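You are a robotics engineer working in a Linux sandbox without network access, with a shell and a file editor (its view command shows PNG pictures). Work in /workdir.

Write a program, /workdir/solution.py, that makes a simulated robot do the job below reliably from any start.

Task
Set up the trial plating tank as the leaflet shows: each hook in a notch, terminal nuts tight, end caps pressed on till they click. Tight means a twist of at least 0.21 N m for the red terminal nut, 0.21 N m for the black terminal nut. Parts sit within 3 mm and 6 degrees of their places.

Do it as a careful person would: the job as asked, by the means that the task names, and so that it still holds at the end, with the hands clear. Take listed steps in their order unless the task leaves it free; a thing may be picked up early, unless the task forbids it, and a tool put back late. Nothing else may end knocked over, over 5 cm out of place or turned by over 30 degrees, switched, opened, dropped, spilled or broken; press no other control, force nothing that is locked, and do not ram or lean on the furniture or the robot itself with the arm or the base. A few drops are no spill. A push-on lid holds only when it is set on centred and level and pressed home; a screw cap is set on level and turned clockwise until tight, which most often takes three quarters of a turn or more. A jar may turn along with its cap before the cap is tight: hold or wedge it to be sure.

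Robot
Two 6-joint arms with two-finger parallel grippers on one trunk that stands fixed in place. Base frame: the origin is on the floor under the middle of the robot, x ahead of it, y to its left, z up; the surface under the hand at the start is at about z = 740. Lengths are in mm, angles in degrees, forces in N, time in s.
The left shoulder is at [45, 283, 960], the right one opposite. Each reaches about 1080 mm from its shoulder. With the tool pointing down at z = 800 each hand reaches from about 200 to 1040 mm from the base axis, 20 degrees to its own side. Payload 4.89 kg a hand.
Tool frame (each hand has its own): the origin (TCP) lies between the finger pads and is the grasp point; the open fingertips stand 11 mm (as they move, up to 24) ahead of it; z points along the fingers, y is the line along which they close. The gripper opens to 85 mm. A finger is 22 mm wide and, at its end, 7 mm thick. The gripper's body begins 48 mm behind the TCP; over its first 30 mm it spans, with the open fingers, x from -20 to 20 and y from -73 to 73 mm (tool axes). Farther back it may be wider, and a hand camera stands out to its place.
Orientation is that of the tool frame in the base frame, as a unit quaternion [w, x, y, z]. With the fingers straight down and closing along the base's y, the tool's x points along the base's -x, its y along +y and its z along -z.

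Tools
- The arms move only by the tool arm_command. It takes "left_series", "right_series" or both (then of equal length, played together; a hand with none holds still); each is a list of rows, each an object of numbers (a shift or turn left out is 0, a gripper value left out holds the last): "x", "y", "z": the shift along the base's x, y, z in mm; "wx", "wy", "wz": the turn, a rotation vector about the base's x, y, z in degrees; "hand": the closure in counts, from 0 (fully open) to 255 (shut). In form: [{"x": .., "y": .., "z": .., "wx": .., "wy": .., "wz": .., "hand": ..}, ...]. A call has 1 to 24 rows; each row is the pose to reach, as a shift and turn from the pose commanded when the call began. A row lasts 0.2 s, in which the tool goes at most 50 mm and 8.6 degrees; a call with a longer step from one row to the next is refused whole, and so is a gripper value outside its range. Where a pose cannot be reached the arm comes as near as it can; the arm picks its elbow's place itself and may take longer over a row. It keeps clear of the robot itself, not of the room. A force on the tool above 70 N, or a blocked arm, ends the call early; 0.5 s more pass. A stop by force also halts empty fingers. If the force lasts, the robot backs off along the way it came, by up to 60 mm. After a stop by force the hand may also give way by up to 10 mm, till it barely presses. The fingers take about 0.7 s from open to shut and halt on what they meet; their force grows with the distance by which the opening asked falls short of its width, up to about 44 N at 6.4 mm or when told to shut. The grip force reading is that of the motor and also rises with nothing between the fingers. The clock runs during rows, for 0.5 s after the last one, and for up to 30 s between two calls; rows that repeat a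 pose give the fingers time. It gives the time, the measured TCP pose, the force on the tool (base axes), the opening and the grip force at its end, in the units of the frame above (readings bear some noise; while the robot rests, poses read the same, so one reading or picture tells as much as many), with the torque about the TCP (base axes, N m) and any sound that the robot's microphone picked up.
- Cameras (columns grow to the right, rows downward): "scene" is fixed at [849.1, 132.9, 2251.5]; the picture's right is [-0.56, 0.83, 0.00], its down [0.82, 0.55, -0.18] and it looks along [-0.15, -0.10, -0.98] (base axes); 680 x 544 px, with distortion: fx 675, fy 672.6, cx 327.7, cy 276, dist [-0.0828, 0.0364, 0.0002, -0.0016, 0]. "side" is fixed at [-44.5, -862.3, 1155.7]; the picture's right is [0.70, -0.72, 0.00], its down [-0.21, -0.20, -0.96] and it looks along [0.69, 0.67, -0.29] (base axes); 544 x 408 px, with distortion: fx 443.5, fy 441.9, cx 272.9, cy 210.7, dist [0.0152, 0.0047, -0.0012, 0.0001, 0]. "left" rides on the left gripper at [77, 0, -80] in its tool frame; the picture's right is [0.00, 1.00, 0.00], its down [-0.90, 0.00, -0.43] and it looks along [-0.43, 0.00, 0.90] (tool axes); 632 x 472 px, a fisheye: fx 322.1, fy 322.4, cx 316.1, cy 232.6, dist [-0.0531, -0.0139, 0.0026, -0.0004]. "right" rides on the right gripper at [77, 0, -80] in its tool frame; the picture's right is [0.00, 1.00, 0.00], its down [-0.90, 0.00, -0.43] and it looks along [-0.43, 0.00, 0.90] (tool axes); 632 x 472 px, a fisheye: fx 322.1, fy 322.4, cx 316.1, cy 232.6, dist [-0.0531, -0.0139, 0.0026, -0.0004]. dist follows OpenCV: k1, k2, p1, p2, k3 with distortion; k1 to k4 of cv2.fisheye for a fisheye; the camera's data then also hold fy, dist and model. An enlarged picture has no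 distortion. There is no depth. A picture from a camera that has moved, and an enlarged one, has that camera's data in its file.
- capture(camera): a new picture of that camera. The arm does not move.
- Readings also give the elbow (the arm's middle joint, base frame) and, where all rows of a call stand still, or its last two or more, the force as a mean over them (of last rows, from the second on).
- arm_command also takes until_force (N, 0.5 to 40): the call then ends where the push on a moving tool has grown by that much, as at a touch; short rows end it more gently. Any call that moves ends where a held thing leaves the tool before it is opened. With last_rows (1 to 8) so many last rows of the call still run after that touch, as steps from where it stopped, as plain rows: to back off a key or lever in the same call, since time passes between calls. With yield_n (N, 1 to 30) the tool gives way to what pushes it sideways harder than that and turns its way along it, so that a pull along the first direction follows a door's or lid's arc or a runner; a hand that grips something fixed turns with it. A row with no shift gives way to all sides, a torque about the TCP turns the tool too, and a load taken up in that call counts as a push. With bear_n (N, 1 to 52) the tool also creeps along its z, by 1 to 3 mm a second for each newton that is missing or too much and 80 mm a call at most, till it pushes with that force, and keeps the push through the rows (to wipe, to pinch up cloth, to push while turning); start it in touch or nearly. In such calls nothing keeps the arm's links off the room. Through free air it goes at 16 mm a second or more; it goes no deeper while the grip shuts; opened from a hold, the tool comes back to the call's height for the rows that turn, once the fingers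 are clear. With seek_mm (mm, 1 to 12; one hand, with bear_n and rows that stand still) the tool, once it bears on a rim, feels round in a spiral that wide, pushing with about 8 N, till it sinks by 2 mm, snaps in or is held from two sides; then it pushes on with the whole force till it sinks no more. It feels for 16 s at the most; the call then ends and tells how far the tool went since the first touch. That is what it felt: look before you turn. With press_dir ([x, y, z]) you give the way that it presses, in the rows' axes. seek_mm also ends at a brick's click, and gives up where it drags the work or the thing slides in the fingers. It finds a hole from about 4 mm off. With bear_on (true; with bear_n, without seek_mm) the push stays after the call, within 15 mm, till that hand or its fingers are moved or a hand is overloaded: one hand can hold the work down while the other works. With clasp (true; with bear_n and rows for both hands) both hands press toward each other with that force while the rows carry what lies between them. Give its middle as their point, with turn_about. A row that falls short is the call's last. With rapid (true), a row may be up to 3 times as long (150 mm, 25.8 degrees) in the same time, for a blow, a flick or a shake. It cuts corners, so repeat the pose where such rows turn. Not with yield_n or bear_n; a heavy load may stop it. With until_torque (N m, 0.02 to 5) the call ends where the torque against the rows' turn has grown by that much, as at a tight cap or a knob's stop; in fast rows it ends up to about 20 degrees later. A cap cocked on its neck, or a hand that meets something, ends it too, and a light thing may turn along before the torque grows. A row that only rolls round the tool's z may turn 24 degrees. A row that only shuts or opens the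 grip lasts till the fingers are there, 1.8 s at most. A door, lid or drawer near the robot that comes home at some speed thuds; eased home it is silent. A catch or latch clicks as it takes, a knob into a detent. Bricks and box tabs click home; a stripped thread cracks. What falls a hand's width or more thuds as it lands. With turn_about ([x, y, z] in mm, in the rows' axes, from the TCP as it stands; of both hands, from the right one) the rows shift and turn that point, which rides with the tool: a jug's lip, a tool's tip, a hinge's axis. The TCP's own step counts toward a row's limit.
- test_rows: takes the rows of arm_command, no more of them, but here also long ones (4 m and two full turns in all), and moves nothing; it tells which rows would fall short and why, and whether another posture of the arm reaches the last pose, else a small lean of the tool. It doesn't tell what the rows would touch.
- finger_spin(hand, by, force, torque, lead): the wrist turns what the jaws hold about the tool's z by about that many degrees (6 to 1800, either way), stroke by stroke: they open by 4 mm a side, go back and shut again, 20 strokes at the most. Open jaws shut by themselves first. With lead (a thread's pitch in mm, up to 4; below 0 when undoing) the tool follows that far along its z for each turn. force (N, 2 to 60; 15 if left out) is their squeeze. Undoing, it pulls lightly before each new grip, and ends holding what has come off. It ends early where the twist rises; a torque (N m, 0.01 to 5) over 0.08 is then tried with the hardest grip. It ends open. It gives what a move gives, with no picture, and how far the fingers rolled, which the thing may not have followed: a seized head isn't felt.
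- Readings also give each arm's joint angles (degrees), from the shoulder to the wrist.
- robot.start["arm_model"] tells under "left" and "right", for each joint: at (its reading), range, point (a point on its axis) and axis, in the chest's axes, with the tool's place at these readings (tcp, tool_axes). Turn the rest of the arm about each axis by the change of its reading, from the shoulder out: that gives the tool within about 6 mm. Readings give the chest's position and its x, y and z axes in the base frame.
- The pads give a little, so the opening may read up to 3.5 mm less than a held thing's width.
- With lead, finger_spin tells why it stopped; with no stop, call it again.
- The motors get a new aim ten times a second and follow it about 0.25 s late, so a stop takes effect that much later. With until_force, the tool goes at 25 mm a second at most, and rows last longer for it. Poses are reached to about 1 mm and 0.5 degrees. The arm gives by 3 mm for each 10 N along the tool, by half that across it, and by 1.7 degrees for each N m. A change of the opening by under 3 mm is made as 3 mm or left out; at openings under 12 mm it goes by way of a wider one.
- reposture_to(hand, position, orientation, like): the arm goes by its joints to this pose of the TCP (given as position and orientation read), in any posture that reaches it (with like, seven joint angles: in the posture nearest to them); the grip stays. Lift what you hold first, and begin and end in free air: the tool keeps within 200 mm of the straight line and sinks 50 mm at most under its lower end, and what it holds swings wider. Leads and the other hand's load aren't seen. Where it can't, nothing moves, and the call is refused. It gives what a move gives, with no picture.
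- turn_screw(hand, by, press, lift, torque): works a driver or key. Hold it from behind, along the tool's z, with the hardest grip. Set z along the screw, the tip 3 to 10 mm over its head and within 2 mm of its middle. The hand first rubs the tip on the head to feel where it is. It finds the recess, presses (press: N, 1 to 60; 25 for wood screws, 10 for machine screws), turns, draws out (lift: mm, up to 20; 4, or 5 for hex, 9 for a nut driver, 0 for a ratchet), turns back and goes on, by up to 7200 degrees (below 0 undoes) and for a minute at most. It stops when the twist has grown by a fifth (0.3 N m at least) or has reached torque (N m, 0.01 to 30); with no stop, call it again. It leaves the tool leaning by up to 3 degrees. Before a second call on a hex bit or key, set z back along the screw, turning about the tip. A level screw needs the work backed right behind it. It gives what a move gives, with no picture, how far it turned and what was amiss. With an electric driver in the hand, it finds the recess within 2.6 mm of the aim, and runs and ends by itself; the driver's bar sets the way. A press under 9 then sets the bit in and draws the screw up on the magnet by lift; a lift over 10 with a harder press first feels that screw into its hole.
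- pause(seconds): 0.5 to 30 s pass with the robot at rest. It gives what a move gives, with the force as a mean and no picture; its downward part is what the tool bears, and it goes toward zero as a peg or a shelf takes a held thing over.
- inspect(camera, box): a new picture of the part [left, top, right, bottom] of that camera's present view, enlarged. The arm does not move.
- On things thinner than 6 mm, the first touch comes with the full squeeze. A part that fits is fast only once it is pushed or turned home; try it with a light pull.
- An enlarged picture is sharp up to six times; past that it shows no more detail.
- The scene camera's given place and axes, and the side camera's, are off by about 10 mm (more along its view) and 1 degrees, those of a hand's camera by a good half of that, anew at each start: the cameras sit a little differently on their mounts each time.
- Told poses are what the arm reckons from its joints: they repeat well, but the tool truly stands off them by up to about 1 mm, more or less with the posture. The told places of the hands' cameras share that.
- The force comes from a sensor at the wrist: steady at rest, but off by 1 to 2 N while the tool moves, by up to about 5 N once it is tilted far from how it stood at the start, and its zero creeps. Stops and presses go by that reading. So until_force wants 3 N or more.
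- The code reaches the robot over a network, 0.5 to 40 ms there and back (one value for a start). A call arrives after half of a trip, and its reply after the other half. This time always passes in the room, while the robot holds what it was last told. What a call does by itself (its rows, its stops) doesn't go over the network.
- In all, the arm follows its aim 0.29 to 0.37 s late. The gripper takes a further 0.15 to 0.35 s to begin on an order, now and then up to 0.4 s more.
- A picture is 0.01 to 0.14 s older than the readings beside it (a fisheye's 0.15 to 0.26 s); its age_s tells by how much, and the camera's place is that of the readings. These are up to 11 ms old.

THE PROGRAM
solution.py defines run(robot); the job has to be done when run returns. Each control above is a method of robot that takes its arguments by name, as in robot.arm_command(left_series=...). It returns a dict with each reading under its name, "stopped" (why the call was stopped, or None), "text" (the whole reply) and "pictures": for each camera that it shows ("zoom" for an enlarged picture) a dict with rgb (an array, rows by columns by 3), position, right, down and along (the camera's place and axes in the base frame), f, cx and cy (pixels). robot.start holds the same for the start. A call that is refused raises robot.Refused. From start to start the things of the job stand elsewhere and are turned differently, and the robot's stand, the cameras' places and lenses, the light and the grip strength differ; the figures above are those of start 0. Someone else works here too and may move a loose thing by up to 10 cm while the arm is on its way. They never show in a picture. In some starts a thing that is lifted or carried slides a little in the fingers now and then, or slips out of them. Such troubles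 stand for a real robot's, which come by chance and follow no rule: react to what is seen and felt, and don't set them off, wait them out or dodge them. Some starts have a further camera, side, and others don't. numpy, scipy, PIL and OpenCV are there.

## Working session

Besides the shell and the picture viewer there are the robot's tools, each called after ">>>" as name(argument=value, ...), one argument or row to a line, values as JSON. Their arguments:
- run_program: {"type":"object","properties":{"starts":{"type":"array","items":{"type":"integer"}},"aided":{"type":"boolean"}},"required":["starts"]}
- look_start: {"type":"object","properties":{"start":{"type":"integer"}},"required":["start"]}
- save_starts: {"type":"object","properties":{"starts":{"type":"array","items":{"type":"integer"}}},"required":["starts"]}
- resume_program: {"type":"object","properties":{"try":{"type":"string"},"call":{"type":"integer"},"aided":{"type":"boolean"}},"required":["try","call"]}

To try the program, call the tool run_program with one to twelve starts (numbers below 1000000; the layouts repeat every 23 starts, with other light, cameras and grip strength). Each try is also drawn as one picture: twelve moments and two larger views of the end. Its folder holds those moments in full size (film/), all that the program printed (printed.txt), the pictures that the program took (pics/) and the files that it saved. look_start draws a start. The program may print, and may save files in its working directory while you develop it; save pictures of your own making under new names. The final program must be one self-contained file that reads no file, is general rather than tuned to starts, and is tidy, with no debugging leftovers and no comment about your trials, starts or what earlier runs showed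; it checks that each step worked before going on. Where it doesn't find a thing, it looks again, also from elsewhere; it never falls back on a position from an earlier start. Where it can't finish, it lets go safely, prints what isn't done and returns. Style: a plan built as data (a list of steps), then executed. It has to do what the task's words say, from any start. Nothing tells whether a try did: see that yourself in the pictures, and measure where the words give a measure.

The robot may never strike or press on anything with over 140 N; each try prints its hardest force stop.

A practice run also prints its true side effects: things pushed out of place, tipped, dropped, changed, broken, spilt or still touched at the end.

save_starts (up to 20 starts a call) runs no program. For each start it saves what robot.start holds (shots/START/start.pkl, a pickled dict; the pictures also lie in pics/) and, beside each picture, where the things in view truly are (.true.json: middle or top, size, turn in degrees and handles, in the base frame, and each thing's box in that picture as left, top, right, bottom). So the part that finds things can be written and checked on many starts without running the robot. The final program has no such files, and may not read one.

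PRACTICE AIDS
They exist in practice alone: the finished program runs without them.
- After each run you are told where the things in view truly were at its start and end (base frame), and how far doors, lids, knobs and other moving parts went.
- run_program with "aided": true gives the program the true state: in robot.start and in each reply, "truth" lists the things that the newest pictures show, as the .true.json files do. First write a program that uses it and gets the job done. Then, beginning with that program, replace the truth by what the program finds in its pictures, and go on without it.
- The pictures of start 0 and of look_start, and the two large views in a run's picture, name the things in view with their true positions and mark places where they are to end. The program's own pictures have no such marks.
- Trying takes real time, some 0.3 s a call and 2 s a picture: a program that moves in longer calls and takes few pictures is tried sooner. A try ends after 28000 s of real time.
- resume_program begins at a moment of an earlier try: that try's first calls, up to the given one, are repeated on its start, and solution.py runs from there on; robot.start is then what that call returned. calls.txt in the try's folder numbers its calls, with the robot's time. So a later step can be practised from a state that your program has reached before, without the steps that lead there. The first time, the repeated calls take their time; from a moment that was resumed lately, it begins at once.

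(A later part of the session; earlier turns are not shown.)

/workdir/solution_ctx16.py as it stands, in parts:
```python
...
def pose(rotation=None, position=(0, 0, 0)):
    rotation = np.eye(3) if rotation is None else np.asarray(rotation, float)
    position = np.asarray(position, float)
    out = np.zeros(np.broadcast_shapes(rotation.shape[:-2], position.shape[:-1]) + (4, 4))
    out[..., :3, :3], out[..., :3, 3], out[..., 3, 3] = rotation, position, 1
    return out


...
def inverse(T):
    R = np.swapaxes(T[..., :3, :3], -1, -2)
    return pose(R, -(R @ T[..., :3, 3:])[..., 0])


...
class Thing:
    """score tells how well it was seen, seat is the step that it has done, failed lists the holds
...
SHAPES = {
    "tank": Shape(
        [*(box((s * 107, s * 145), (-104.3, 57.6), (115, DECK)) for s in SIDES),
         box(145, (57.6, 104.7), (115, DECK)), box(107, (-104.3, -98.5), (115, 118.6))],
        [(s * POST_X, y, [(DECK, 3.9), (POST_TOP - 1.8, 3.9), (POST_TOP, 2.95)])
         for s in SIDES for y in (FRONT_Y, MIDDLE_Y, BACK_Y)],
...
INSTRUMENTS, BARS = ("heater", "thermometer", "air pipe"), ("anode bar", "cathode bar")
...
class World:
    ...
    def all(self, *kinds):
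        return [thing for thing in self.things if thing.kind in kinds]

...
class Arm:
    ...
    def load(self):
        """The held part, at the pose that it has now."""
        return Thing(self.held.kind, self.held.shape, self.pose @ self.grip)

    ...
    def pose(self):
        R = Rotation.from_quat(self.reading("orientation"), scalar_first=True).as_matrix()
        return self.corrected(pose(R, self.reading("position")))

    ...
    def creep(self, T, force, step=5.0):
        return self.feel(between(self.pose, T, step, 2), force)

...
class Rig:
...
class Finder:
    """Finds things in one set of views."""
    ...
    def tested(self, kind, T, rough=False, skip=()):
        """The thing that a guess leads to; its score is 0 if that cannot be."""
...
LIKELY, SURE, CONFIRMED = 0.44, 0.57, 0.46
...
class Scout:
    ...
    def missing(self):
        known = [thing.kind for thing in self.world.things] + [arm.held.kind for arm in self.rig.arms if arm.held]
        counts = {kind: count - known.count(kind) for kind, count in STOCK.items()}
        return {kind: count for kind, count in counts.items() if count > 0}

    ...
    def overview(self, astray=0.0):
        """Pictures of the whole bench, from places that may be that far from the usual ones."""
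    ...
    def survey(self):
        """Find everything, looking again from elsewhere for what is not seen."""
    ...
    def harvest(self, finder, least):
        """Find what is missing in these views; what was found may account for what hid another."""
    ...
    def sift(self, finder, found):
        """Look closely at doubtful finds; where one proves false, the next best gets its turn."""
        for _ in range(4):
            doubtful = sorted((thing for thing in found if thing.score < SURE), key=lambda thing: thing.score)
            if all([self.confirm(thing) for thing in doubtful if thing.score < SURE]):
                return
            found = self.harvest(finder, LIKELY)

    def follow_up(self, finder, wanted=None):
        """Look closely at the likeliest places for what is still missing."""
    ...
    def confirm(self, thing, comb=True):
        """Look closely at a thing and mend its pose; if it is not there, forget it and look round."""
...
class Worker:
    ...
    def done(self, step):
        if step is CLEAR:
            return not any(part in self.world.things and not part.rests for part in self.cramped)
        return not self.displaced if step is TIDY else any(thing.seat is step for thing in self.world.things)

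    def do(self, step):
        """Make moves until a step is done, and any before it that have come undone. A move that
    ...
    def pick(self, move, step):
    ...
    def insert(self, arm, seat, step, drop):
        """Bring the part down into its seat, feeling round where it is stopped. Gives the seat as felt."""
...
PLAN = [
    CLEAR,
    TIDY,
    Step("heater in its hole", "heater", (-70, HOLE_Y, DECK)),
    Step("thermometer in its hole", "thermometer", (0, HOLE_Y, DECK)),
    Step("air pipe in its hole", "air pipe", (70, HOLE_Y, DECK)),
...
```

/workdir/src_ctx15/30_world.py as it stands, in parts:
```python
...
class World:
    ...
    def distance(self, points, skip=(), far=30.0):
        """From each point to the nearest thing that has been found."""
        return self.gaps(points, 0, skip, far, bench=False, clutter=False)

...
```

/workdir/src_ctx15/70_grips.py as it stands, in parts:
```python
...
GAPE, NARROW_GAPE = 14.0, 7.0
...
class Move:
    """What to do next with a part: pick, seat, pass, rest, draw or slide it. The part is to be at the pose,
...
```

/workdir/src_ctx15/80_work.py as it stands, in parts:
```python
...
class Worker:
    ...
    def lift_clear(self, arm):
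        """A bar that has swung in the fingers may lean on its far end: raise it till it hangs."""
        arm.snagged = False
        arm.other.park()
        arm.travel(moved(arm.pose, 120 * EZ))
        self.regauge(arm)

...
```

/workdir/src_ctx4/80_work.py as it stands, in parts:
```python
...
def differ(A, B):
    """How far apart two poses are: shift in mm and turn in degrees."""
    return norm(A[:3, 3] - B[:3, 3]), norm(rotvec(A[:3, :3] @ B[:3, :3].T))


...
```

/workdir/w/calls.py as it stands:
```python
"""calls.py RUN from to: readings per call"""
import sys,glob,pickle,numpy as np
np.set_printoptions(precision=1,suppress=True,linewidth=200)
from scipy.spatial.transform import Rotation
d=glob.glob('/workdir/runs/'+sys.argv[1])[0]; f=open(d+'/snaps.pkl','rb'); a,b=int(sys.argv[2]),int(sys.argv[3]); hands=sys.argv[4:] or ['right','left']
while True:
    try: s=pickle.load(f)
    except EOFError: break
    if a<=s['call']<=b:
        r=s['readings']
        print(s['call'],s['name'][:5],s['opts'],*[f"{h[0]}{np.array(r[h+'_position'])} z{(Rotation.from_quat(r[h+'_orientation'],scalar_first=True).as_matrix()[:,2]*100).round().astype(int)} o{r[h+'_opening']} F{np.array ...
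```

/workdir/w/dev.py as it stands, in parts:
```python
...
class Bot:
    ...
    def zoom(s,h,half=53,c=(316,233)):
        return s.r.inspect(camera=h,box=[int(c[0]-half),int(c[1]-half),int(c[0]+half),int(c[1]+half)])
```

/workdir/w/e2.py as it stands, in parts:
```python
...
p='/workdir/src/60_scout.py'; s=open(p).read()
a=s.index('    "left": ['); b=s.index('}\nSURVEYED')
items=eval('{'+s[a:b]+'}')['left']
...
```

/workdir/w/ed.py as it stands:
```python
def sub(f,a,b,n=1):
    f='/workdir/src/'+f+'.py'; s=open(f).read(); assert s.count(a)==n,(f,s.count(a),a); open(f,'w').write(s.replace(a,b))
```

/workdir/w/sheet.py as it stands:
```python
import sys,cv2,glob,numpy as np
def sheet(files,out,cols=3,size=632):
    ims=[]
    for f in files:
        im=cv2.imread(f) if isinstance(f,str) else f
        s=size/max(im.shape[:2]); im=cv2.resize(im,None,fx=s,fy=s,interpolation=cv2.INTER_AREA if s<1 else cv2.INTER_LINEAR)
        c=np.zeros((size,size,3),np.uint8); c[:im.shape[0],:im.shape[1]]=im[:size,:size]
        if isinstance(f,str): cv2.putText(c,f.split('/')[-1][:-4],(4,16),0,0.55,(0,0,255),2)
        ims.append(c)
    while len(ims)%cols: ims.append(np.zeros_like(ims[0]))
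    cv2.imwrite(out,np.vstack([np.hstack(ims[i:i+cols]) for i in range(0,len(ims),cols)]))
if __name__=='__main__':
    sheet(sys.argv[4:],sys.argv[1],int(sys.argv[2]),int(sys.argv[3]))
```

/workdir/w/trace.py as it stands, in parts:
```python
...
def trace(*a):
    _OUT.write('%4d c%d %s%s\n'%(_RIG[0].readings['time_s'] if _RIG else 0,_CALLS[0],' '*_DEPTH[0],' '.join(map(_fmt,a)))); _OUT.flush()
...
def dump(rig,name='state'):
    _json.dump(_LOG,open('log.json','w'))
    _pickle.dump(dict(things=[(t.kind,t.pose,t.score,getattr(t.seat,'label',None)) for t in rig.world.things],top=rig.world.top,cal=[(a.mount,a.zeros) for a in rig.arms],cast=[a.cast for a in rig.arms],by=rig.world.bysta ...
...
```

```bash
cd /workdir; cp solution_ctx16.py solution.py; export OMP_NUM_THREADS=1; sed -n '150,235p' runs/036_start150/calls.txt | awk '{printf "%s:%s:%s ", $1,$2,substr($4,1,4)}'; echo; python3 - <<'E'
import sys,glob,os
sys.path.insert(0,'w')
from sheet import sheet
fs=sorted(glob.glob('runs/036_start150/pics/*zoom.png'),key=lambda f:int(os.path.basename(f).split('_')[0]))
fs=[f for f in fs if 160<int(os.path.basename(f).split('_')[0])<260]
print([os.path.basename(f) for f in fs])
sheet(fs[:24],'w/a.png',6,250)
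E
python3 w/tr.py '037_start150' | fold -w 250 | head -4; python3 w/tr.py '037_start172' | fold -w 250 | head -5
```

```text
150:203.1:insp 151:206.1:arm_ 152:207.1:paus 153:207.1:insp 154:212.6:arm_ 155:213.6:paus 156:213.6:insp 157:222.2:arm_ 158:226.1:arm_ 159:227.5:arm_ 160:231.5:arm_ 161:232.5:paus 162:232.5:insp 163:233.4:arm_ 164:234.3:arm_ 165:235.1:arm_ 166:239.3:arm_ 167:240.5:arm_ 168:242.1:arm_ 169:243.1:paus 170:247.8:arm_ 171:249.9:arm_ 172:251.1:arm_ 173:254.7:arm_ 174:256.7:arm_ 175:257.7:paus 176:257.7:insp 177:260.0:arm_ 178:261.0:paus 179:261.0:insp 180:263.7:arm_ 181:264.7:paus 182:264.7:insp 183:267.4:arm_ 184:268.4:paus 185:268.4:insp 186:272.2:arm_ 187:273.2:paus 188:273.2:insp 189:276.7:arm_ 190:277.7:paus 191:277.7:insp 192:279.6:arm_ 193:280.6:paus 194:280.6:insp 195:282.6:arm_ 196:283.6:paus 197:283.6:insp 198:289.1:arm_ 199:291.7:arm_ 200:292.7:paus 201:292.7:insp 202:294.9:arm_ 203:295.9:paus 204:295.9:insp 205:298.0:arm_ 206:299.0:paus 207:299.0:insp 208:304.0:arm_ 209:307.2:arm_ 210:308.2:paus 211:308.2:insp 212:309.7:arm_ 213:310.7:paus 214:310.7:insp 215:312.6:arm_ 216:313.6:paus 217:313.6:insp 218:315.9:arm_ 219:316.9:paus 220:316.9:insp 221:319.4:arm_ 222:320.8:arm_ 223:321.8:paus 224:321.8:insp 225:322.7:arm_ 226:323.5:arm_ 227:324.3:arm_ 228:328.6:arm_ 229:330.0:arm_ 230:333.4:arm_ 231:334.4:paus 232:334.4:insp 233:340.0:arm_ 234:342.8:arm_ 235:347.5:arm_ 
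['162_zoom.png', '165_zoom.png', '169_zoom.png', '172_zoom.png', '176_zoom.png', '179_zoom.png', '182_zoom.png', '189_zoom.png', '205_zoom.png', '209_zoom.png', '212_zoom.png', '215_zoom.png', '218_zoom.png', '222_zoom.png', '225_zoom.png', '228_zoom.png', '233_zoom.png', '236_zoom.png', '239_zoom.png', '244_zoom.png', '247_zoom.png', '250_zoom.png', '253_zoom.png', '257_zoom.png']
037_start150 (cf)(cf)(cf)(cf)(cf) #-2 #-1 #0 ks0, #1 ks-0, #2 ks0, #3 ks1, #4 ks0, #5 ks0, #6 ks8,T #7 ks8,T #8 ks8,T #9 ks4,* #10 ks3,* #11 ks4,* #12 khs0, #13 kr(cf) khs-0, #14 khs0, #15 khs-0, #16 kr(cf) kh<g2 0.75 0.75 [-0.1,-3.2,-1.3,1.8,-0.4,1.
7] n81>hs0, #17 SLIDErack(reloc)(cf) k<sight F 0.00 n86>(cf(comb)[anode[698,-227,750]z0.29 s0.70] no) khs<g2 0.68 0.68 [-0.2,-0.2,-2.0,-0.2,-1.1,-0.1] n90>0, #18 k<DROP[669,-372,757]>(SEARCH)(comb)[anode[645,-372,753]z0.21 s0.60] k<shut 13.10><g2 0.2
0 0.52 [0.3,-0.9,-1.8,9.1,11.5,3.0] n95>r<DROP[522,318,874]>(SEARCH)(comb)[anode[524,483,754]z0.0 s0.63] kh<g2 0.73 0.77 [-5.6,0.0,-2.7,0.4,-1.1,-0.0] n98>hs-0, #-1 SLIDErack(reloc) review<ss True 0.45 [0.6,0.5,-0.5,0.6,-0.2,105.1] n104>(reloc) #-1 E
ND@2645
037_start172 (cf)(cf)(cf)(cf)(cf)(cf)(cf)(cf)(comb)missing {'cradle': 1} [[1.02,1.0,1.0] [0.99,1.0,1.0]] #-2 #-1 #0 ks1, #1 khs0, #2 ks0, #3 ks2, #4 ks1, #5 ks0, #6 ks8,T #7 ks8,T #8 ks<DROP[504,30,923]>(SEARCH)(comb)[red nut[388,-58,750]z1.0 s0.53] 
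ks8,T #9 ks3,* #10 k<sight F 0.00 n44>(cf) k<sight F 0.00 n45>s3,* #11 k<shut 18.00>r(cf) ks4,* #12 kh<DROP[400,150,913]>(SEARCH)(comb)[panel[460,119,743]z0.23 s0.63] ks6, #13 k<shut 20.50><g2 0.20 0.78 [-0.8,0.1,0.2,-0.6,13.5,0.5] n63>r<DROP[466,152
,924]>(SEARCH)(comb)[panel[553,139,750]z0.0 s0.64] khs<g2 0.64 0.64 [-0.2,-0.3,-5.1,0.0,1.0,0.3] n67>s0, #14 k<shut 20.00><g2 0.02 0.45 [9.0,3.4,-2.9,-1.6,30.2,2.4] n72>r(cf) khs0, #15 ks7, #16 ks<g2 0.61 0.61 [0.2,0.0,-4.8,-0.1,-0.0,-0.3] n87>s<g2 0
.61 0.61 [0.1,0.3,-3.8,-0.2,-0.3,0.2] n89>s1, #17 k<sight F 0.02 n93>(cf(comb)[anode[861,-507,753]z0.0 s0.50](cf) no)(reloc)[rack[761,-392,797]z1.0 s0.64] khs1, #18 kr(cf) khs0, #-1 SLIDErack(reloc) review<ss True 0.41 [0.8,0.6,-0.9,1.4,0.5,165.1] n1
10>(reloc) #-1 END@2967
```

View /workdir/w/a.png

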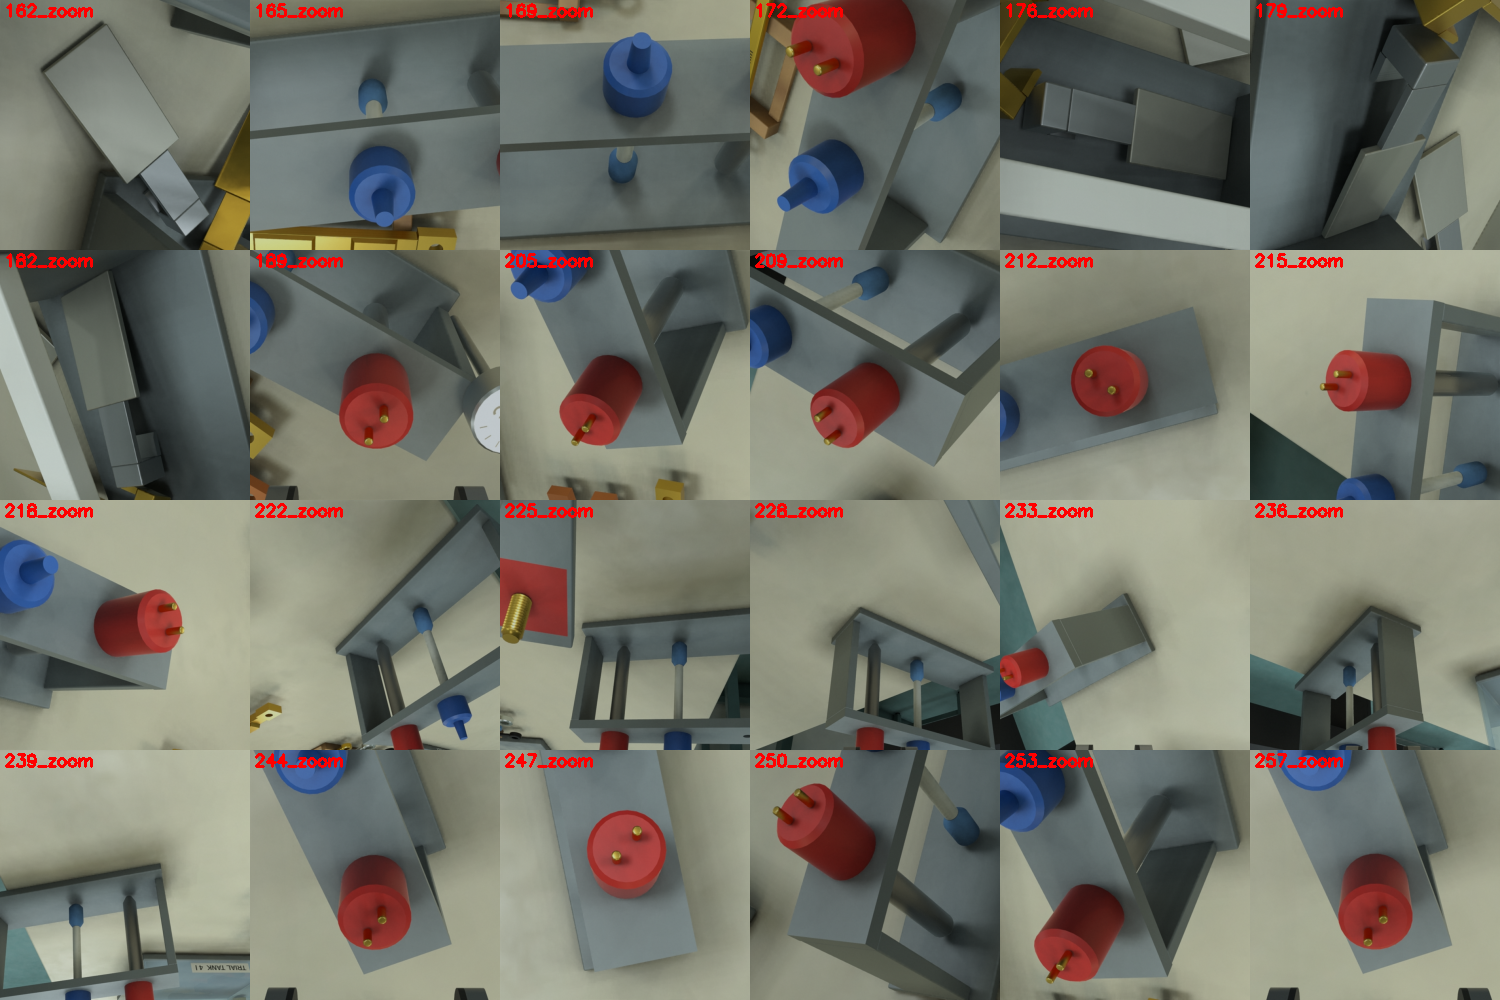

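```bash
cd /workdir; export OMP_NUM_THREADS=1; ls runs/036_start150/film; python3 - <<'E'
import sys,glob,os,json
sys.path.insert(0,'w')
from sheet import sheet
import numpy as np
for r in ('036_start172',):
    L=[l.split() for l in open(f'runs/{r}/calls.txt')]
    print([(l[0],l[1]) for l in L if l[3]=='finger_spin'])
    ins=[l for l in L if l[3]=='inspect']
    fs=sorted(glob.glob(f'runs/{r}/pics/*zoom.png'),key=lambda f:int(os.path.basename(f).split('_')[0]))
    print(len(ins),len(fs))
    last=max(int(l[0]) for l in L if l[3]=='finger_spin')
    sel=[(l[0],f) for l,f in zip(ins,fs) if int(l[0])>last][:30]
    print([(c,os.path.basename(f)[:4],np.round(json.load(open(f[:-3]+'json'))['position']).tolist()) for c,f in sel])
    sheet([f for c,f in sel],'w/b.png',6,250)
E
```

```text
00_0s.png
01_33s.png
02_68s.png
03_96s.png
04_136s.png
05_234s.png
06_324s.png
07_449s.png
08_646s.png
09_755s.png
10_886s.png
11_1005s.png
[('488', '918.1'), ('490', '982.6'), ('494', '1051.3'), ('495', '1088.9'), ('522', '1152.9'), ('525', '1220.5'), ('528', '1287.1'), ('531', '1324.5')]
845 845
[('538', '594_', [578.0, -538.0, 918.0]), ('547', '603_', [578.0, -535.0, 919.0]), ('554', '611_', [790.0, -188.0, 1093.0]), ('557', '614_', [627.0, -138.0, 1013.0]), ('560', '617_', [485.0, -259.0, 996.0]), ('563', '620_', [615.0, -355.0, 941.0]), ('566', '623_', [831.0, -401.0, 1021.0]), ('569', '626_', [740.0, 14.0, 1013.0]), ('572', '629_', [640.0, -96.0, 1068.0]), ('575', '632_', [774.0, -192.0, 1045.0]), ('578', '635_', [766.0, -4.0, 1043.0]), ('581', '638_', [888.0, -95.0, 997.0]), ('584', '641_', [578.0, -33.0, 1043.0]), ('587', '644_', [487.0, -148.0, 995.0]), ('590', '647_', [581.0, -272.0, 998.0]), ('593', '650_', [621.0, -220.0, 1042.0]), ('596', '653_', [463.0, -486.0, 1052.0]), ('599',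 '656_', [874.0, -186.0, 994.0]), ('603', '661_', [662.0, 99.0, 994.0]), ('606', '664_', [522.0, 18.0, 994.0]), ('609', '667_', [753.0, -289.0, 1001.0]), ('612', '670_', [414.0, -193.0, 1217.0]), ('615', '673_', [365.0, -148.0, 1220.0]), ('618', '676_', [337.0, -28.0, 1184.0]), ('621', '679_', [593.0, 15.0, 1246.0]), ('624', '682_', [579.0, -130.0, 1265.0]), ('627', '685_', [722.0, -146.0, 1277.0]), ('630', '688_', [716.0, -365.0, 1277.0]), ('633', '691_', [722.0, -417.0, 1275.0]), ('636', '694_', [626.0, -730.0, 1234.0])]
```

```bash
cd /workdir; export OMP_NUM_THREADS=1; python3 - <<'E'
import sys,glob,os,json
import numpy as np
r='036_start150'
L=[l.split() for l in open(f'runs/{r}/calls.txt')]
ins=[l for l in L if l[3]=='inspect']
fs=sorted(glob.glob(f'runs/{r}/pics/*zoom.png'),key=lambda f:int(os.path.basename(f).split('_')[0]))
for l,f in zip(ins,fs):
    if 150<int(l[0])<420:
        j=json.load(open(f[:-3]+'json')); p=np.array(j['position']); a=np.array(j['along']); 
        print(l[0],l[1],os.path.basename(f)[:3],p.round().tolist(),'at z850',(p+a*(850-p[2])/a[2]).round()[:2].tolist(),'z750',(p+a*(750-p[2])/a[2]).round()[:2].tolist())
E
python3 w/calls.py 037_start150 150 185 left | cut -c1-170 | head -30
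```

```text
153 207.1 179 [644.0, -269.0, 889.0] at z850 [697.0, -317.0] z750 [832.0, -441.0]
156 213.6 182 [653.0, -389.0, 928.0] at z850 [722.0, -360.0] z750 [811.0, -322.0]
162 232.5 189 [811.0, 431.0, 1034.0] at z850 [862.0, 360.0] z750 [890.0, 322.0]
176 257.7 205 [317.0, 384.0, 1012.0] at z850 [467.0, 297.0] z750 [559.0, 244.0]
179 261.0 209 [470.0, 428.0, 1011.0] at z850 [446.0, 267.0] z750 [431.0, 167.0]
182 264.7 212 [457.0, 292.0, 1056.0] at z850 [422.0, 263.0] z750 [405.0, 248.0]
185 268.4 215 [457.0, 164.0, 1007.0] at z850 [390.0, 278.0] z750 [347.0, 351.0]
188 273.2 218 [315.0, 212.0, 1009.0] at z850 [434.0, 264.0] z750 [510.0, 297.0]
191 277.7 222 [284.0, 61.0, 951.0] at z850 [394.0, 236.0] z750 [503.0, 410.0]
194 280.6 225 [390.0, 25.0, 951.0] at z850 [408.0, 231.0] z750 [426.0, 435.0]
197 283.6 228 [605.0, 94.0, 951.0] at z850 [465.0, 245.0] z750 [327.0, 396.0]
201 292.7 233 [639.0, 292.0, 1015.0] at z850 [488.0, 261.0] z750 [397.0, 242.0]
204 295.9 236 [608.0, 505.0, 952.0] at z850 [469.0, 352.0] z750 [331.0, 201.0]
207 299.0 239 [394.0, 576.0, 950.0] at z850 [413.0, 368.0] z750 [431.0, 160.0]
211 308.2 244 [346.0, 315.0, 1035.0] at z850 [432.0, 298.0] z750 [479.0, 290.0]
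214 310.7 247 [462.0, 302.0, 1032.0] at z850 [460.0, 303.0] z750 [458.0, 304.0]
217 313.6 250 [471.0, 437.0, 982.0] at z850 [460.0, 343.0] z750 [451.0, 272.0]
220 316.9 253 [316.0, 384.0, 991.0] at z850 [445.0, 309.0] z750 [537.0, 255.0]
224 321.8 257 [345.0, 314.0, 1035.0] at z850 [432.0, 299.0] z750 [479.0, 291.0]
232 334.4 266 [345.0, 314.0, 1034.0] at z850 [431.0, 300.0] z750 [477.0, 293.0]
237 348.5 272 [536.0, -105.0, 1103.0] at z850 [647.0, -64.0] z750 [691.0, -47.0]
238 348.5 273 [802.0, -166.0, 1204.0] at z850 [497.0, -103.0] z750 [411.0, -86.0]
248 369.8 284 [534.0, -103.0, 1044.0] at z850 [622.0, -72.0] z750 [667.0, -57.0]
249 369.9 285 [802.0, -166.0, 1204.0] at z850 [497.0, -103.0] z750 [411.0, -86.0]
254 383.0 291 [800.0, 407.0, 1010.0] at z850 [915.0, 391.0] z750 [986.0, 381.0]
257 388.3 294 [927.0, 386.0, 1024.0] at z850 [881.0, 369.0] z750 [855.0, 359.0]
260 392.1 297 [935.0, 258.0, 974.0] at z850 [881.0, 349.0] z750 [838.0, 423.0]
263 396.8 300 [939.0, 520.0, 980.0] at z850 [885.0, 388.0] z750 [843.0, 286.0]
266 401.0 303 [792.0, 472.0, 981.0] at z850 [906.0, 383.0] z750 [994.0, 315.0]
269 404.1 307 [794.0, 307.0, 979.0] at z850 [906.0, 360.0] z750 [994.0, 402.0]
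272 407.8 310 [761.0, 154.0, 951.0] at z850 [871.0, 328.0] z750 [979.0, 499.0]
275 410.7 313 [867.0, 118.0, 951.0] at z850 [884.0, 324.0] z750 [900.0, 527.0]
278 415.1 316 [531.0, 315.0, 1019.0] at z850 [870.0, 375.0] z750 [1070.0, 410.0]
281 417.7 319 [629.0, 454.0, 950.0] at z850 [831.0, 418.0] z750 [1032.0, 382.0]
284 421.6 322 [708.0, 718.0, 1018.0] at z850 [853.0, 417.0] z750 [940.0, 238.0]
287 425.0 326 [869.0, 431.0, 1090.0] at z850 [866.0, 372.0] z750 [864.0, 348.0]
290 445.8 329 [827.0, 444.0, 926.0] at z850 [898.0, 403.0] z750 [991.0, 349.0]
293 449.7 333 [827.0, 279.0, 928.0] at z850 [900.0, 321.0] z750 [993.0, 375.0]
296 455.4 336 [948.0, 397.0, 970.0] at z850 [937.0, 397.0] z750 [929.0, 398.0]
299 471.1 339 [948.0, 397.0, 970.0] at z850 [937.0, 397.0] z750 [928.0, 398.0]
302 476.6 343 [825.0, 279.0, 928.0] at z850 [898.0, 321.0] z750 [990.0, 375.0]
305 480.5 346 [828.0, 443.0, 927.0] at z850 [899.0, 402.0] z750 [992.0, 349.0]
309 488.7 350 [454.0, -220.0, 1204.0] at z850 [657.0, -159.0] z750 [715.0, -141.0]
312 491.4 353 [363.0, -72.0, 1205.0] at z850 [409.0, -78.0] z750 [421.0, -79.0]
315 494.5 356 [364.0, -17.0, 1175.0] at z850 [647.0, -174.0] z750 [733.0, -223.0]
318 497.2 359 [544.0, 22.0, 1234.0] at z850 [707.0, -222.0] z750 [749.0, -285.0]
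321 499.8 362 [612.0, -170.0, 1255.0] at z850 [856.0, -288.0] z750 [917.0, -317.0]
324 502.5 366 [710.0, -331.0, 1264.0] at z850 [1057.0, -389.0] z750 [1140.0, -402.0]
327 505.3 369 [692.0, -457.0, 1265.0] at z850 [990.0, -676.0] z750 [1062.0, -728.0]
330 508.8 372 [718.0, -665.0, 1264.0] at z850 [977.0, -466.0] z750 [1040.0, -417.0]
333 511.4 375 [562.0, -657.0, 1223.0] at z850 [1071.0, -619.0] z750 [1207.0, -609.0]
336 514.9 378 [590.0, -590.0, 1225.0] at z850 [777.0, -304.0] z750 [827.0, -228.0]
339 517.5 381 [420.0, -607.0, 1174.0] at z850 [663.0, -323.0] z750 [738.0, -236.0]
342 520.6 384 [590.0, -508.0, 1223.0] at z850 [483.0, -182.0] z750 [454.0, -94.0]
345 523.5 387 [408.0, -586.0, 1205.0] at z850 [350.0, -451.0] z750 [334.0, -413.0]
348 527.4 390 [533.0, -728.0, 1226.0] at z850 [668.0, -652.0] z750 [704.0, -632.0]
351 530.5 394 [363.0, -514.0, 1205.0] at z850 [494.0, -614.0] z750 [530.0, -642.0]
354 533.2 397 [359.0, -552.0, 1224.0] at z850 [600.0, -492.0] z750 [664.0, -477.0]
357 535.6 400 [371.0, -434.0, 1174.0] at z850 [669.0, -321.0] z750 [761.0, -287.0]
360 538.3 403 [437.0, -274.0, 1174.0] at z850 [903.0, -134.0] z750 [1047.0, -90.0]
363 541.1 406 [622.0, -350.0, 1254.0] at z850 [909.0, -381.0] z750 [980.0, -389.0]
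366 544.0 409 [438.0, -360.0, 1204.0] at z850 [643.0, -531.0] z750 [701.0, -580.0]
369 546.8 412 [554.0, -280.0, 1226.0] at z850 [533.0, -427.0] z750 [528.0, -466.0]
372 549.9 415 [284.0, -213.0, 1204.0] at z850 [431.0, -545.0] z750 [472.0, -638.0]
376 556.7 419 [463.0, 202.0, 1190.0] at z850 [629.0, 224.0] z750 [678.0, 230.0]
379 559.7 423 [330.0, 246.0, 1190.0] at z850 [407.0, 54.0] z750 [430.0, -3.0]
382 563.6 426 [404.0, 74.0, 1165.0] at z850 [699.0, 182.0] z750 [793.0, 216.0]
385 566.5 429 [614.0, -25.0, 1222.0] at z850 [799.0, 234.0] z750 [849.0, 304.0]
388 572.6 432 [557.0, 167.0, 1213.0] at z850 [488.0, -133.0] z750 [470.0, -216.0]
391 576.7 435 [478.0, 226.0, 1169.0] at z850 [1018.0, 37.0] z750 [1187.0, -22.0]
394 579.7 438 [642.0, 196.0, 1240.0] at z850 [846.0, 258.0] z750 [898.0, 273.0]
397 582.2 441 [728.0, 107.0, 1252.0] at z850 [1020.0, 167.0] z750 [1093.0, 182.0]
400 585.4 444 [738.0, 316.0, 1254.0] at z850 [933.0, 556.0] z750 [981.0, 615.0]
403 588.5 448 [599.0, 420.0, 1241.0] at z850 [871.0, 371.0] z750 [940.0, 358.0]
406 592.1 451 [613.0, 579.0, 1216.0] at z850 [757.0, 210.0] z750 [797.0, 109.0]
409 595.0 454 [583.0, 484.0, 1212.0] at z850 [411.0, 266.0] z750 [364.0, 205.0]
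412 598.8 457 [569.0, 690.0, 1209.0] at z850 [650.0, 550.0] z750 [673.0, 511.0]
415 602.0 460 [439.0, 573.0, 1167.0] at z850 [703.0, 223.0] z750 [786.0, 112.0]
418 605.4 463 [335.0, 468.0, 1190.0] at z850 [504.0, 448.0] z750 [554.0, 442.0]
150 pause {'seconds': 0.5} l[ 720.3 -329.4  866.7] z[ 55 -15 -82] o85.1 F[ 0.3  1.4 -1. ] q[ 45  72   0  28 132 106 110]  
152 arm_c {} l[ 702.9 -357.2  860.5] z[ 68 -22 -70] o85.1 F[-0.2  1.6 -1.4] q[ 48  74   0  34 149 111 -38]  
153 pause {'seconds': 0.5} l[ 703.  -357.3  860.6] z[ 68 -22 -70] o85.1 F[-0.2  1.9 -1.4] q[ 48  74   0  34 149 111 -38]  
155 arm_c {} l[ 709.9 -343.   862.6] z[ 48 -26 -84] o85.1 F[-0.2  1.2 -1.2] q[  44   71    0   32  135   98 -121]  
156 pause {'seconds': 0.5} l[ 710.  -343.   862.7] z[ 48 -26 -84] o85.1 F[-0.2  1.1 -1.1] q[  44   71    0   32  135   98 -121]  
158 arm_c {} l[900.  199.3 965.9] z[   7   -5 -100] o85.1 F[-0.1  0.   0. ] q[   5   55    0   36   95   87 -107]  
159 arm_c {} l[873.  362.3 950.1] z[-12  -9 -99] o85.1 F[ 0.  -0.6  0.1] q[  -7   53    0   39   85   85 -100]  
160 pause {'seconds': 0.5} l[873.1 362.1 950.1] z[-12  -9 -99] o85.1 F[ 0.  -0.6  0. ] q[  -7   53    0   39   85   85 -100]  
162 arm_c {} l[859.2 283.6 918.8] z[-16  60 -79] o85.1 F[0.3 0.1 0. ] q[  10   65    0   24   71  124 -144]  
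163 pause {'seconds': 0.5} l[859.1 283.6 918.5] z[-16  60 -78] o85.1 F[0.3 0.3 0.3] q[  10   65    0   24   71  124 -144]  
165 arm_c {} l[846.5 275.6 910.1] z[ 13  61 -78] o85.1 F[ 0.5  0.6 -0.7] q[ 12  51   0  59 110 129 -66]  
166 pause {'seconds': 0.5} l[846.6 275.5 910.5] z[ 13  62 -78] o85.1 F[ 0.6  0.3 -0.7] q[ 12  51   0  59 110 129 -66]  
168 arm_c {} l[846.5 275.8 910.6] z[ 13  62 -78] o85.1 F[ 0.   0.4 -0.4] q[ 12  51   0  59 110 129 -66]  
169 pause {'seconds': 0.5} l[846.7 275.5 910.4] z[ 13  62 -78] o85.1 F[-0.1  0.2 -0.5] q[ 12  51   0  59 110 129 -66]  
171 arm_c {} l[846.5 275.6 910.6] z[ 13  62 -78] o85.1 F[ 0.2  0.5 -0.2] q[ 12  51   0  59 110 129 -66]  
172 pause {'seconds': 0.5} l[846.6 275.5 910.4] z[ 13  62 -78] o85.1 F[ 0.1  0.4 -0.3] q[ 12  51   0  59 110 129 -66]  
174 arm_c {} l[846.7 275.5 910.4] z[ 13  62 -78] o85.1 F[ 0.   0.4 -0.6] q[ 12  51   0  59 110 129 -66]  
175 arm_c {} l[846.6 275.5 910.5] z[ 13  62 -78] o85.1 F[-0.1  0.4 -0.4] q[ 12  51   0  59 110 129 -66]  
176 pause {'seconds': 0.5} l[846.7 275.5 910.5] z[ 13  62 -78] o85.1 F[ 0.   0.4 -0.4] q[ 12  51   0  59 110 129 -66]  
178 arm_c {} l[846.9 275.1 910.1] z[ 13  62 -78] o85.1 F[ 0.3  0.6 -0.5] q[ 12  51   0  59 110 129 -66]  
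179 arm_c {} l[846.8 275.2 910.2] z[ 13  62 -78] o39.7 F[ 0.2  0.5 -0.6] q[ 12  51   0  59 110 129 -66]  
180 arm_c {} l[856.8 369.  956.1] z[   0    0 -100] o39.7 F[ 0.  -0.4 -0.4] q[ -6  45   0  54  99  90 -60]  
181 pause {'seconds': 0.5} l[856.8 369.2 955.9] z[   0    0 -100] o39.7 F[ 0.  -0.2 -0.2] q[ -6  45   0  54  99  90 -60]  
183 arm_c {} l[856.9 369.5 955.2] z[   0    0 -100] o39.7 F[-0.3  0.  -0.3] q[ -6  45   0  54  99  90 -60]  
184 arm_c {} l[856.9 369.5 955.3] z[   0    0 -100] o39.7 F[-0.2 -0.4 -0.1] q[ -6  45   0  55 100  90 -60]  
185 arm_c {} l[855.9 369.  955.1] z[   0    1 -100] o39.7 F[-0.1 -0.3 -0.3] q[ -6  45   0  55 100  90 -60]  
```

View /workdir/runs/036_start172/film.png

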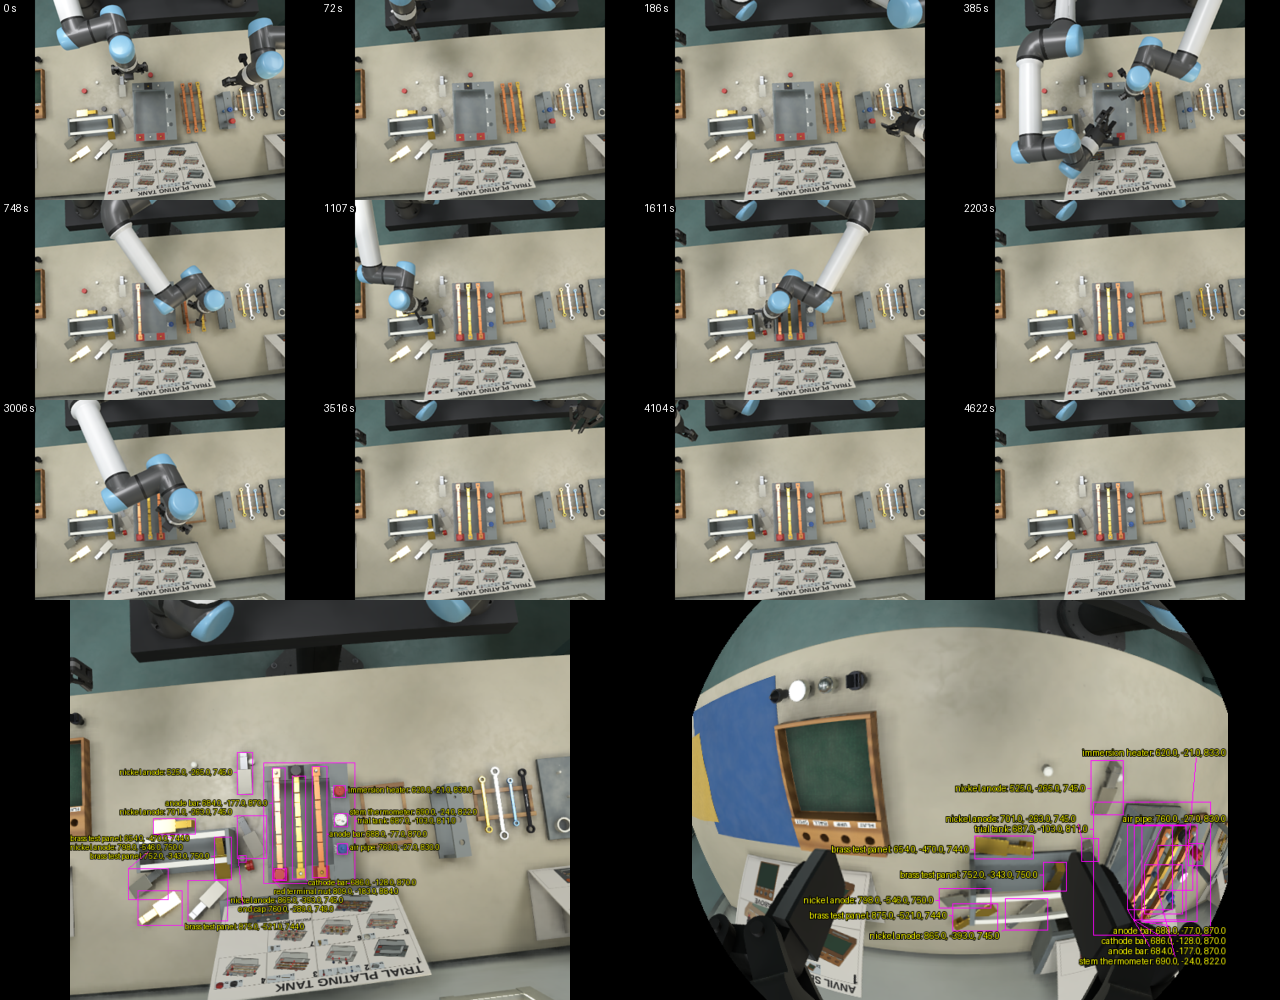

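```bash
cd /workdir; cp -r src src_ctx16; cd w; export OMP_NUM_THREADS=1 OPENBLAS_NUM_THREADS=1; cat > e53.py <<'E'
from ed import sub
sub('60_scout','''        """Find a lost part again: round the place, else in the tank, else over the whole bench."""''',
'''        """Find a lost part again: round the place, else in the tank, else over the whole bench,
        where it may have knocked another part aside and lie in its stead."""''')
sub('60_scout','''            finder = Finder(self.world, self.overview(50))
            self.sift(finder, self.harvest(finder, LIKELY))
            self.follow_up(finder, kind)
''','''            finder = Finder(self.world, self.overview(50))
            self.sift(finder, self.harvest(finder, LIKELY))
            for part in self.world.loose:
                if kind in self.missing() and finder.tested(part.kind, part.pose, False, (part,)).score < LIKELY:
                    self.confirm(part)
            self.sift(finder, self.harvest(finder, LIKELY))
            self.follow_up(finder, kind)
''')
sub('80_work','''            if part.kind in BARS and differ(part.pose, arm.load.pose)[1] > 10:
                self.lift_clear(arm)
''','''            swung = part.kind in BARS and differ(part.pose, arm.load.pose)[1] > 10
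            if swung or part.kind in INSTRUMENTS and self.world.distance(arm.load.skin).min() < 2:
                self.lift_clear(arm)
''')
sub('80_work','''        """A bar that has swung in the fingers may lean on its far end: raise it till it hangs."""''',
'''        """A long part that has swung or slid in the fingers may touch at its far end: raise it till it hangs."""''')
sub('80_work','''    def draw_out(self, move, step):
        """Take the gripped part along its way out; if it sticks, put it back. A cap that sticks on
        its peg is fast, and a nut that sticks on its post has only to be tightened."""''',
'''    def comes_along(self, arm, corner):
        """Does the gripped part follow the tool to a pose, without sticking or slipping half out of the fingers?"""
        try:
            return arm.creep(corner, 12) <= 4 and abs(arm.opening - arm.width) < arm.width / 2
        except Setback:
            if not arm.holds:
                raise
            return False

    def draw_out(self, move, step):
        """Take the gripped part along its way out; if it does not come along, put it back. A cap that
        sticks on its peg is fast, and a nut that sticks on its post has only to be tightened."""''')
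sub('80_work','''            if arm.creep(corner, 12) > 4:
                for T in way[::-1]:
                    arm.creep(T, 8)
''','''            if not self.comes_along(arm, corner):
                for T in way[::-1]:
                    with suppress(Setback):
                        arm.creep(T, 8)
''')
E
python3 e53.py
python3 - <<'E'
import sys; sys.path.insert(0,'.')
from ed import sub
sub('80_work''',"return arm.creep(corner, 12) <= 4 and abs(arm.opening - arm.width) < arm.width / 2","return arm.creep(corner, 12) <= 4") if False else None
E
python3 - <<'E'
import sys; sys.path.insert(0,'.')
from ed import sub
sub('80_work',"return arm.creep(corner, 12) <= 4 and abs(arm.opening - arm.width) < arm.width / 2","return arm.creep(corner, 12) <= 4")
E
python3 lib.py; grep -n "def comes_along" -A32 ../src/80_work.py; grep -n "def loose" -B1 -A4 ../src/30_world.py; grep -n "def distance" -A8 ../src/30_world.py; python3 - <<'E'
import pickle
f=open('/workdir/runs/037_start150/snaps.pkl','rb')
while True:
    s=pickle.load(f)
    if 183<s['call']<196: print(s['call'],s['name'],s['opts'],s['readings']['left_position'],s['readings']['left_opening'],s['readings']['time_s'])
    if s['call']>196: break
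E
```

```text
225:    def comes_along(self, arm, corner):
226-        """Does the gripped part follow the tool to a pose, without sticking or slipping half out of the fingers?"""
227-        try:
228-            return arm.creep(corner, 12) <= 4
229-        except Setback:
230-            if not arm.holds:
231-                raise
232-            return False
233-
234-    def draw_out(self, move, step):
235-        """Take the gripped part along its way out; if it does not come along, put it back. A cap that
236-        sticks on its peg is fast, and a nut that sticks on its post has only to be tightened."""
237-        arm, part = move.arm, move.part
238-        self.world.things.remove(part)
239-        self.note_grip(move, part.pose)
240-        if part.seat:
241-            self.unfasten(arm)
242-        way = [arm.pose]
243-        for corner in moved(way[0], move.way_out):
244-            if not self.comes_along(arm, corner):
245-                for T in way[::-1]:
246-                    with suppress(Setback):
247-                        arm.creep(T, 8)
248-                fast = part.kind in SMALL and part.kind == step.kind and self.inspector.on_post(part, step)
249-                if fast and part.kind in NUTS:
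250-                    self.tighten(arm, part.pose, 0)
251-                self.let_go(arm, GAPE if fast else move.gape)
252-                if not fast:
253-                    raise Setback(f"the {part.kind} did not come free")
254-                part.pose, part.seat = self.world.tank.pose @ shift(*step.place), step
255-                return
256-            way.append(corner)
257-
54-    @property
55:    def loose(self):
56-        return [thing for thing in self.all(*STOCK) if thing.kind not in FIXTURES and not thing.seat]
57-
58-    def riders(self, fixture):
59-        """What goes along when a fixture is slid."""
107:    def distance(self, points, skip=(), far=30.0):
108-        """From each point to the nearest thing that has been found."""
109-        return self.gaps(points, 0, skip, far, bench=False, clutter=False)
110-
111-    def snags(self, centres, radii):
112-        """For each set of balls, a cost for touching clutter."""
113-        return 2.5 * (self.clearance(centres, radii, self.things, 1, bench=False) < 0)
114-
115-    def intrusion(self, centres, radii):
184 arm_command {} [856.9, 369.5, 955.3] 39.7 265.5
185 arm_command {} [855.9, 369.0, 955.1] 39.7 266.3
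186 arm_command {'until_force': 8} [857.3, 368.8, 885.6] 39.7 270.5
187 arm_command {} [857.4, 368.8, 885.4] 25.6 271.8
188 arm_command {'until_force': 12} [856.8, 368.9, 1005.8] 25.6 277.2
189 arm_command {'until_force': 12} [858.0, 369.3, 1009.8] 25.6 278.0
190 pause {'seconds': 0.5} [858.1, 369.5, 1010.3] 25.6 279.0
192 arm_command {} [594.8, -74.4, 1060.4] 25.6 284.9
193 arm_command {} [607.9, -78.0, 1023.8] 25.6 287.1
194 arm_command {} [608.0, -77.2, 1023.1] 25.6 290.9
195 pause {'seconds': 0.5} [607.9, -77.8, 1023.0] 25.6 291.9
```

```bash
cd /workdir; cat > w/x3.py <<'E'

def run(robot):
    now=robot.start; print({k:v for k,v in now.items() if k in('stopped','left_position','left_opening','left_ft_force','time_s','heard')})
    class R:
        Refused=robot.Refused; start=_pickle.load(open('/workdir/shots/%d/start.pkl'%(150%23),'rb'))
        def __getattr__(self,n): return getattr(robot,n)
    rig=Rig(R()); _RIG[:]=[rig]; S=_pickle.load(open('/workdir/runs/037_start150/survey.pkl','rb'))
    for a,c,k in zip(rig.arms,S['cal'],S['cast']): a.mount,a.zeros=c; a.cast[:]=k
    rig.world.things=[Thing(k,SHAPES[k],T,sc) for k,T,sc,_ in S['things']]; rig.world.top=S['top']; rig.world.clutter=cKDTree(S['clutter']); rig.world.bystanders=cKDTree(S['by'])
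    rig.readings=now; rig.rested=False; dump(rig,'survey')
    scout=Scout(rig); worker=Worker(rig,scout); worker.cramped=[]
    arm=rig.arms[1]; part=rig.world.all('heater')[0]; arm.width=26
    move=Move(0,'pick',part,arm,part.pose,inverse(part.pose)@arm.pose,26,GAPE); move.way_out=np.array([[0,0,120.],[0,0,140.]])
    worker.approach=lambda m:None; tk=worker.take; si=worker.inspector.sight
    worker.take=lambda m,T:None; worker.inspector.sight=lambda a,p:True
    try: worker.pick(move,PLAN[2])
    except Setback as e: print('setback',e)
    del worker.approach,worker.take,worker.inspector.sight
    print(arm.held and arm.held.kind,arm.opening,arm.pose[:3,3])
    try:
        for step in PLAN[2:4]: worker.do(step)
    except (Setback,Impasse) as t: print('Stopped',t)
    except Exception: print(_tb.format_exc()[-600:])
    print([worker.done(s) for s in PLAN[2:4]]); dump(rig); trace('END')
E
grep -n "class Move" -B1 -A18 src/70_grips.py; sleep 5; python3 w/mk.py w/trace.py w/x3.py
```

```text
153-@dataclass
154:class Move:
155-    """What to do next with a part: pick, seat, pass, rest, draw or slide it. The part is to be at the pose,
156-    and the arm's tool at the hold, its fingers open by gape more than the width."""
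157-    cost: float
158-    action: str = None
159-    part: Thing = None
160-    arm: Arm = None
161-    pose: np.ndarray = None
162-    hold: np.ndarray = None
163-    width: float = 0.0
164-    gape: float = GAPE
165-    drop: float = 0.0
166-    way_out: np.ndarray = None
167-    skewed: bool = False
168-
169-
170-NO_MOVE = Move(np.inf)
171-PASS_COST, REST_COST, HOVER = 2.0, 4.5, 25.0
172-
3320 lines
```

>>> resume_program(
  try="036_start150",
  call=167,
)

```text
start 150: the program ran to its end; ended at 412 s after 99 calls; force stops 0; side effects: none; picture: runs/038_start150/film.png
truly, at the start (base frame, mm): trial tank middle [552.0, 12.0, 811.0], turned 169.0 degrees; anode bar middle [740.0, 181.0, 761.0], turned 1.0 degrees; nickel anode middle [794.0, -483.0, 745.0], turned 62.0 degrees; nickel anode middle [787.0, -368.0, 753.0], turned -175.0 degrees; cathode bar middle [715.0, 272.0, 761.0], turned 176.0 degrees; brass test panel middle [692.0, -190.0, 744.0], turned 175.0 degrees; brass test panel middle [832.0, -306.0, 759.0], turned -95.0 degrees; brass test panel middle [559.0, -443.0, 744.0], turned -38.0 degrees; anode bar middle [739.0, 223.0, 761.0], turned 1.0 degrees; nickel anode middle [848.0, -212.0, 750.0], turned -42.0 degrees; nickel anode middle [877.0, -439.0, 745.0], turned 27.0 degrees; immersion heater middle [856.0, 369.0, 820.0], turned -84.0 degrees; stem thermometer middle [899.0, 393.0, 808.0], turned -90.0 degrees; air pipe middle [799.0, 363.0, 817.0], turned -84.0 degrees; red terminal nut middle [855.0, -41.0, 751.0], turned 132.0 degrees; end cap middle [649.0, -265.0, 749.0], turned 145.0 degrees
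truly, at the end (base frame, mm): trial tank middle [552.0, 12.0, 811.0], turned 169.0 degrees; anode bar middle [740.0, 181.0, 761.0], turned 1.0 degrees; nickel anode middle [794.0, -483.0, 745.0], turned 62.0 degrees; nickel anode middle [787.0, -368.0, 753.0], turned -175.0 degrees; cathode bar middle [715.0, 272.0, 761.0], turned 176.0 degrees; brass test panel middle [692.0, -190.0, 744.0], turned 175.0 degrees; brass test panel middle [832.0, -306.0, 759.0], turned -95.0 degrees; brass test panel middle [559.0, -443.0, 744.0], turned -38.0 degrees; anode bar middle [739.0, 223.0, 761.0], turned 1.0 degrees; nickel anode middle [848.0, -212.0, 750.0], turned -42.0 degrees; nickel anode middle [877.0, -439.0, 745.0], turned 27.0 degrees; immersion heater middle [606.0, -78.0, 833.0], turned -11.0 degrees; stem thermometer middle [538.0, -65.0, 822.0], turned -120.0 degrees; air pipe middle [799.0, 363.0, 817.0], turned -84.0 degrees; red terminal nut middle [855.0, -41.0, 751.0], turned 132.0 degrees; end cap middle [649.0, -265.0, 749.0], turned 145.0 degrees
{'stopped': None, 'time_s': 240.5, 'left_position': [856.4, 369.3, 885.5], 'left_ft_force': [-0.4, -0.5, 0.2], 'left_opening': 25.6}
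setback the heater did not come free
None 40.0 [693.57554531 323.20127161 935.58111906]
[True, True]
```

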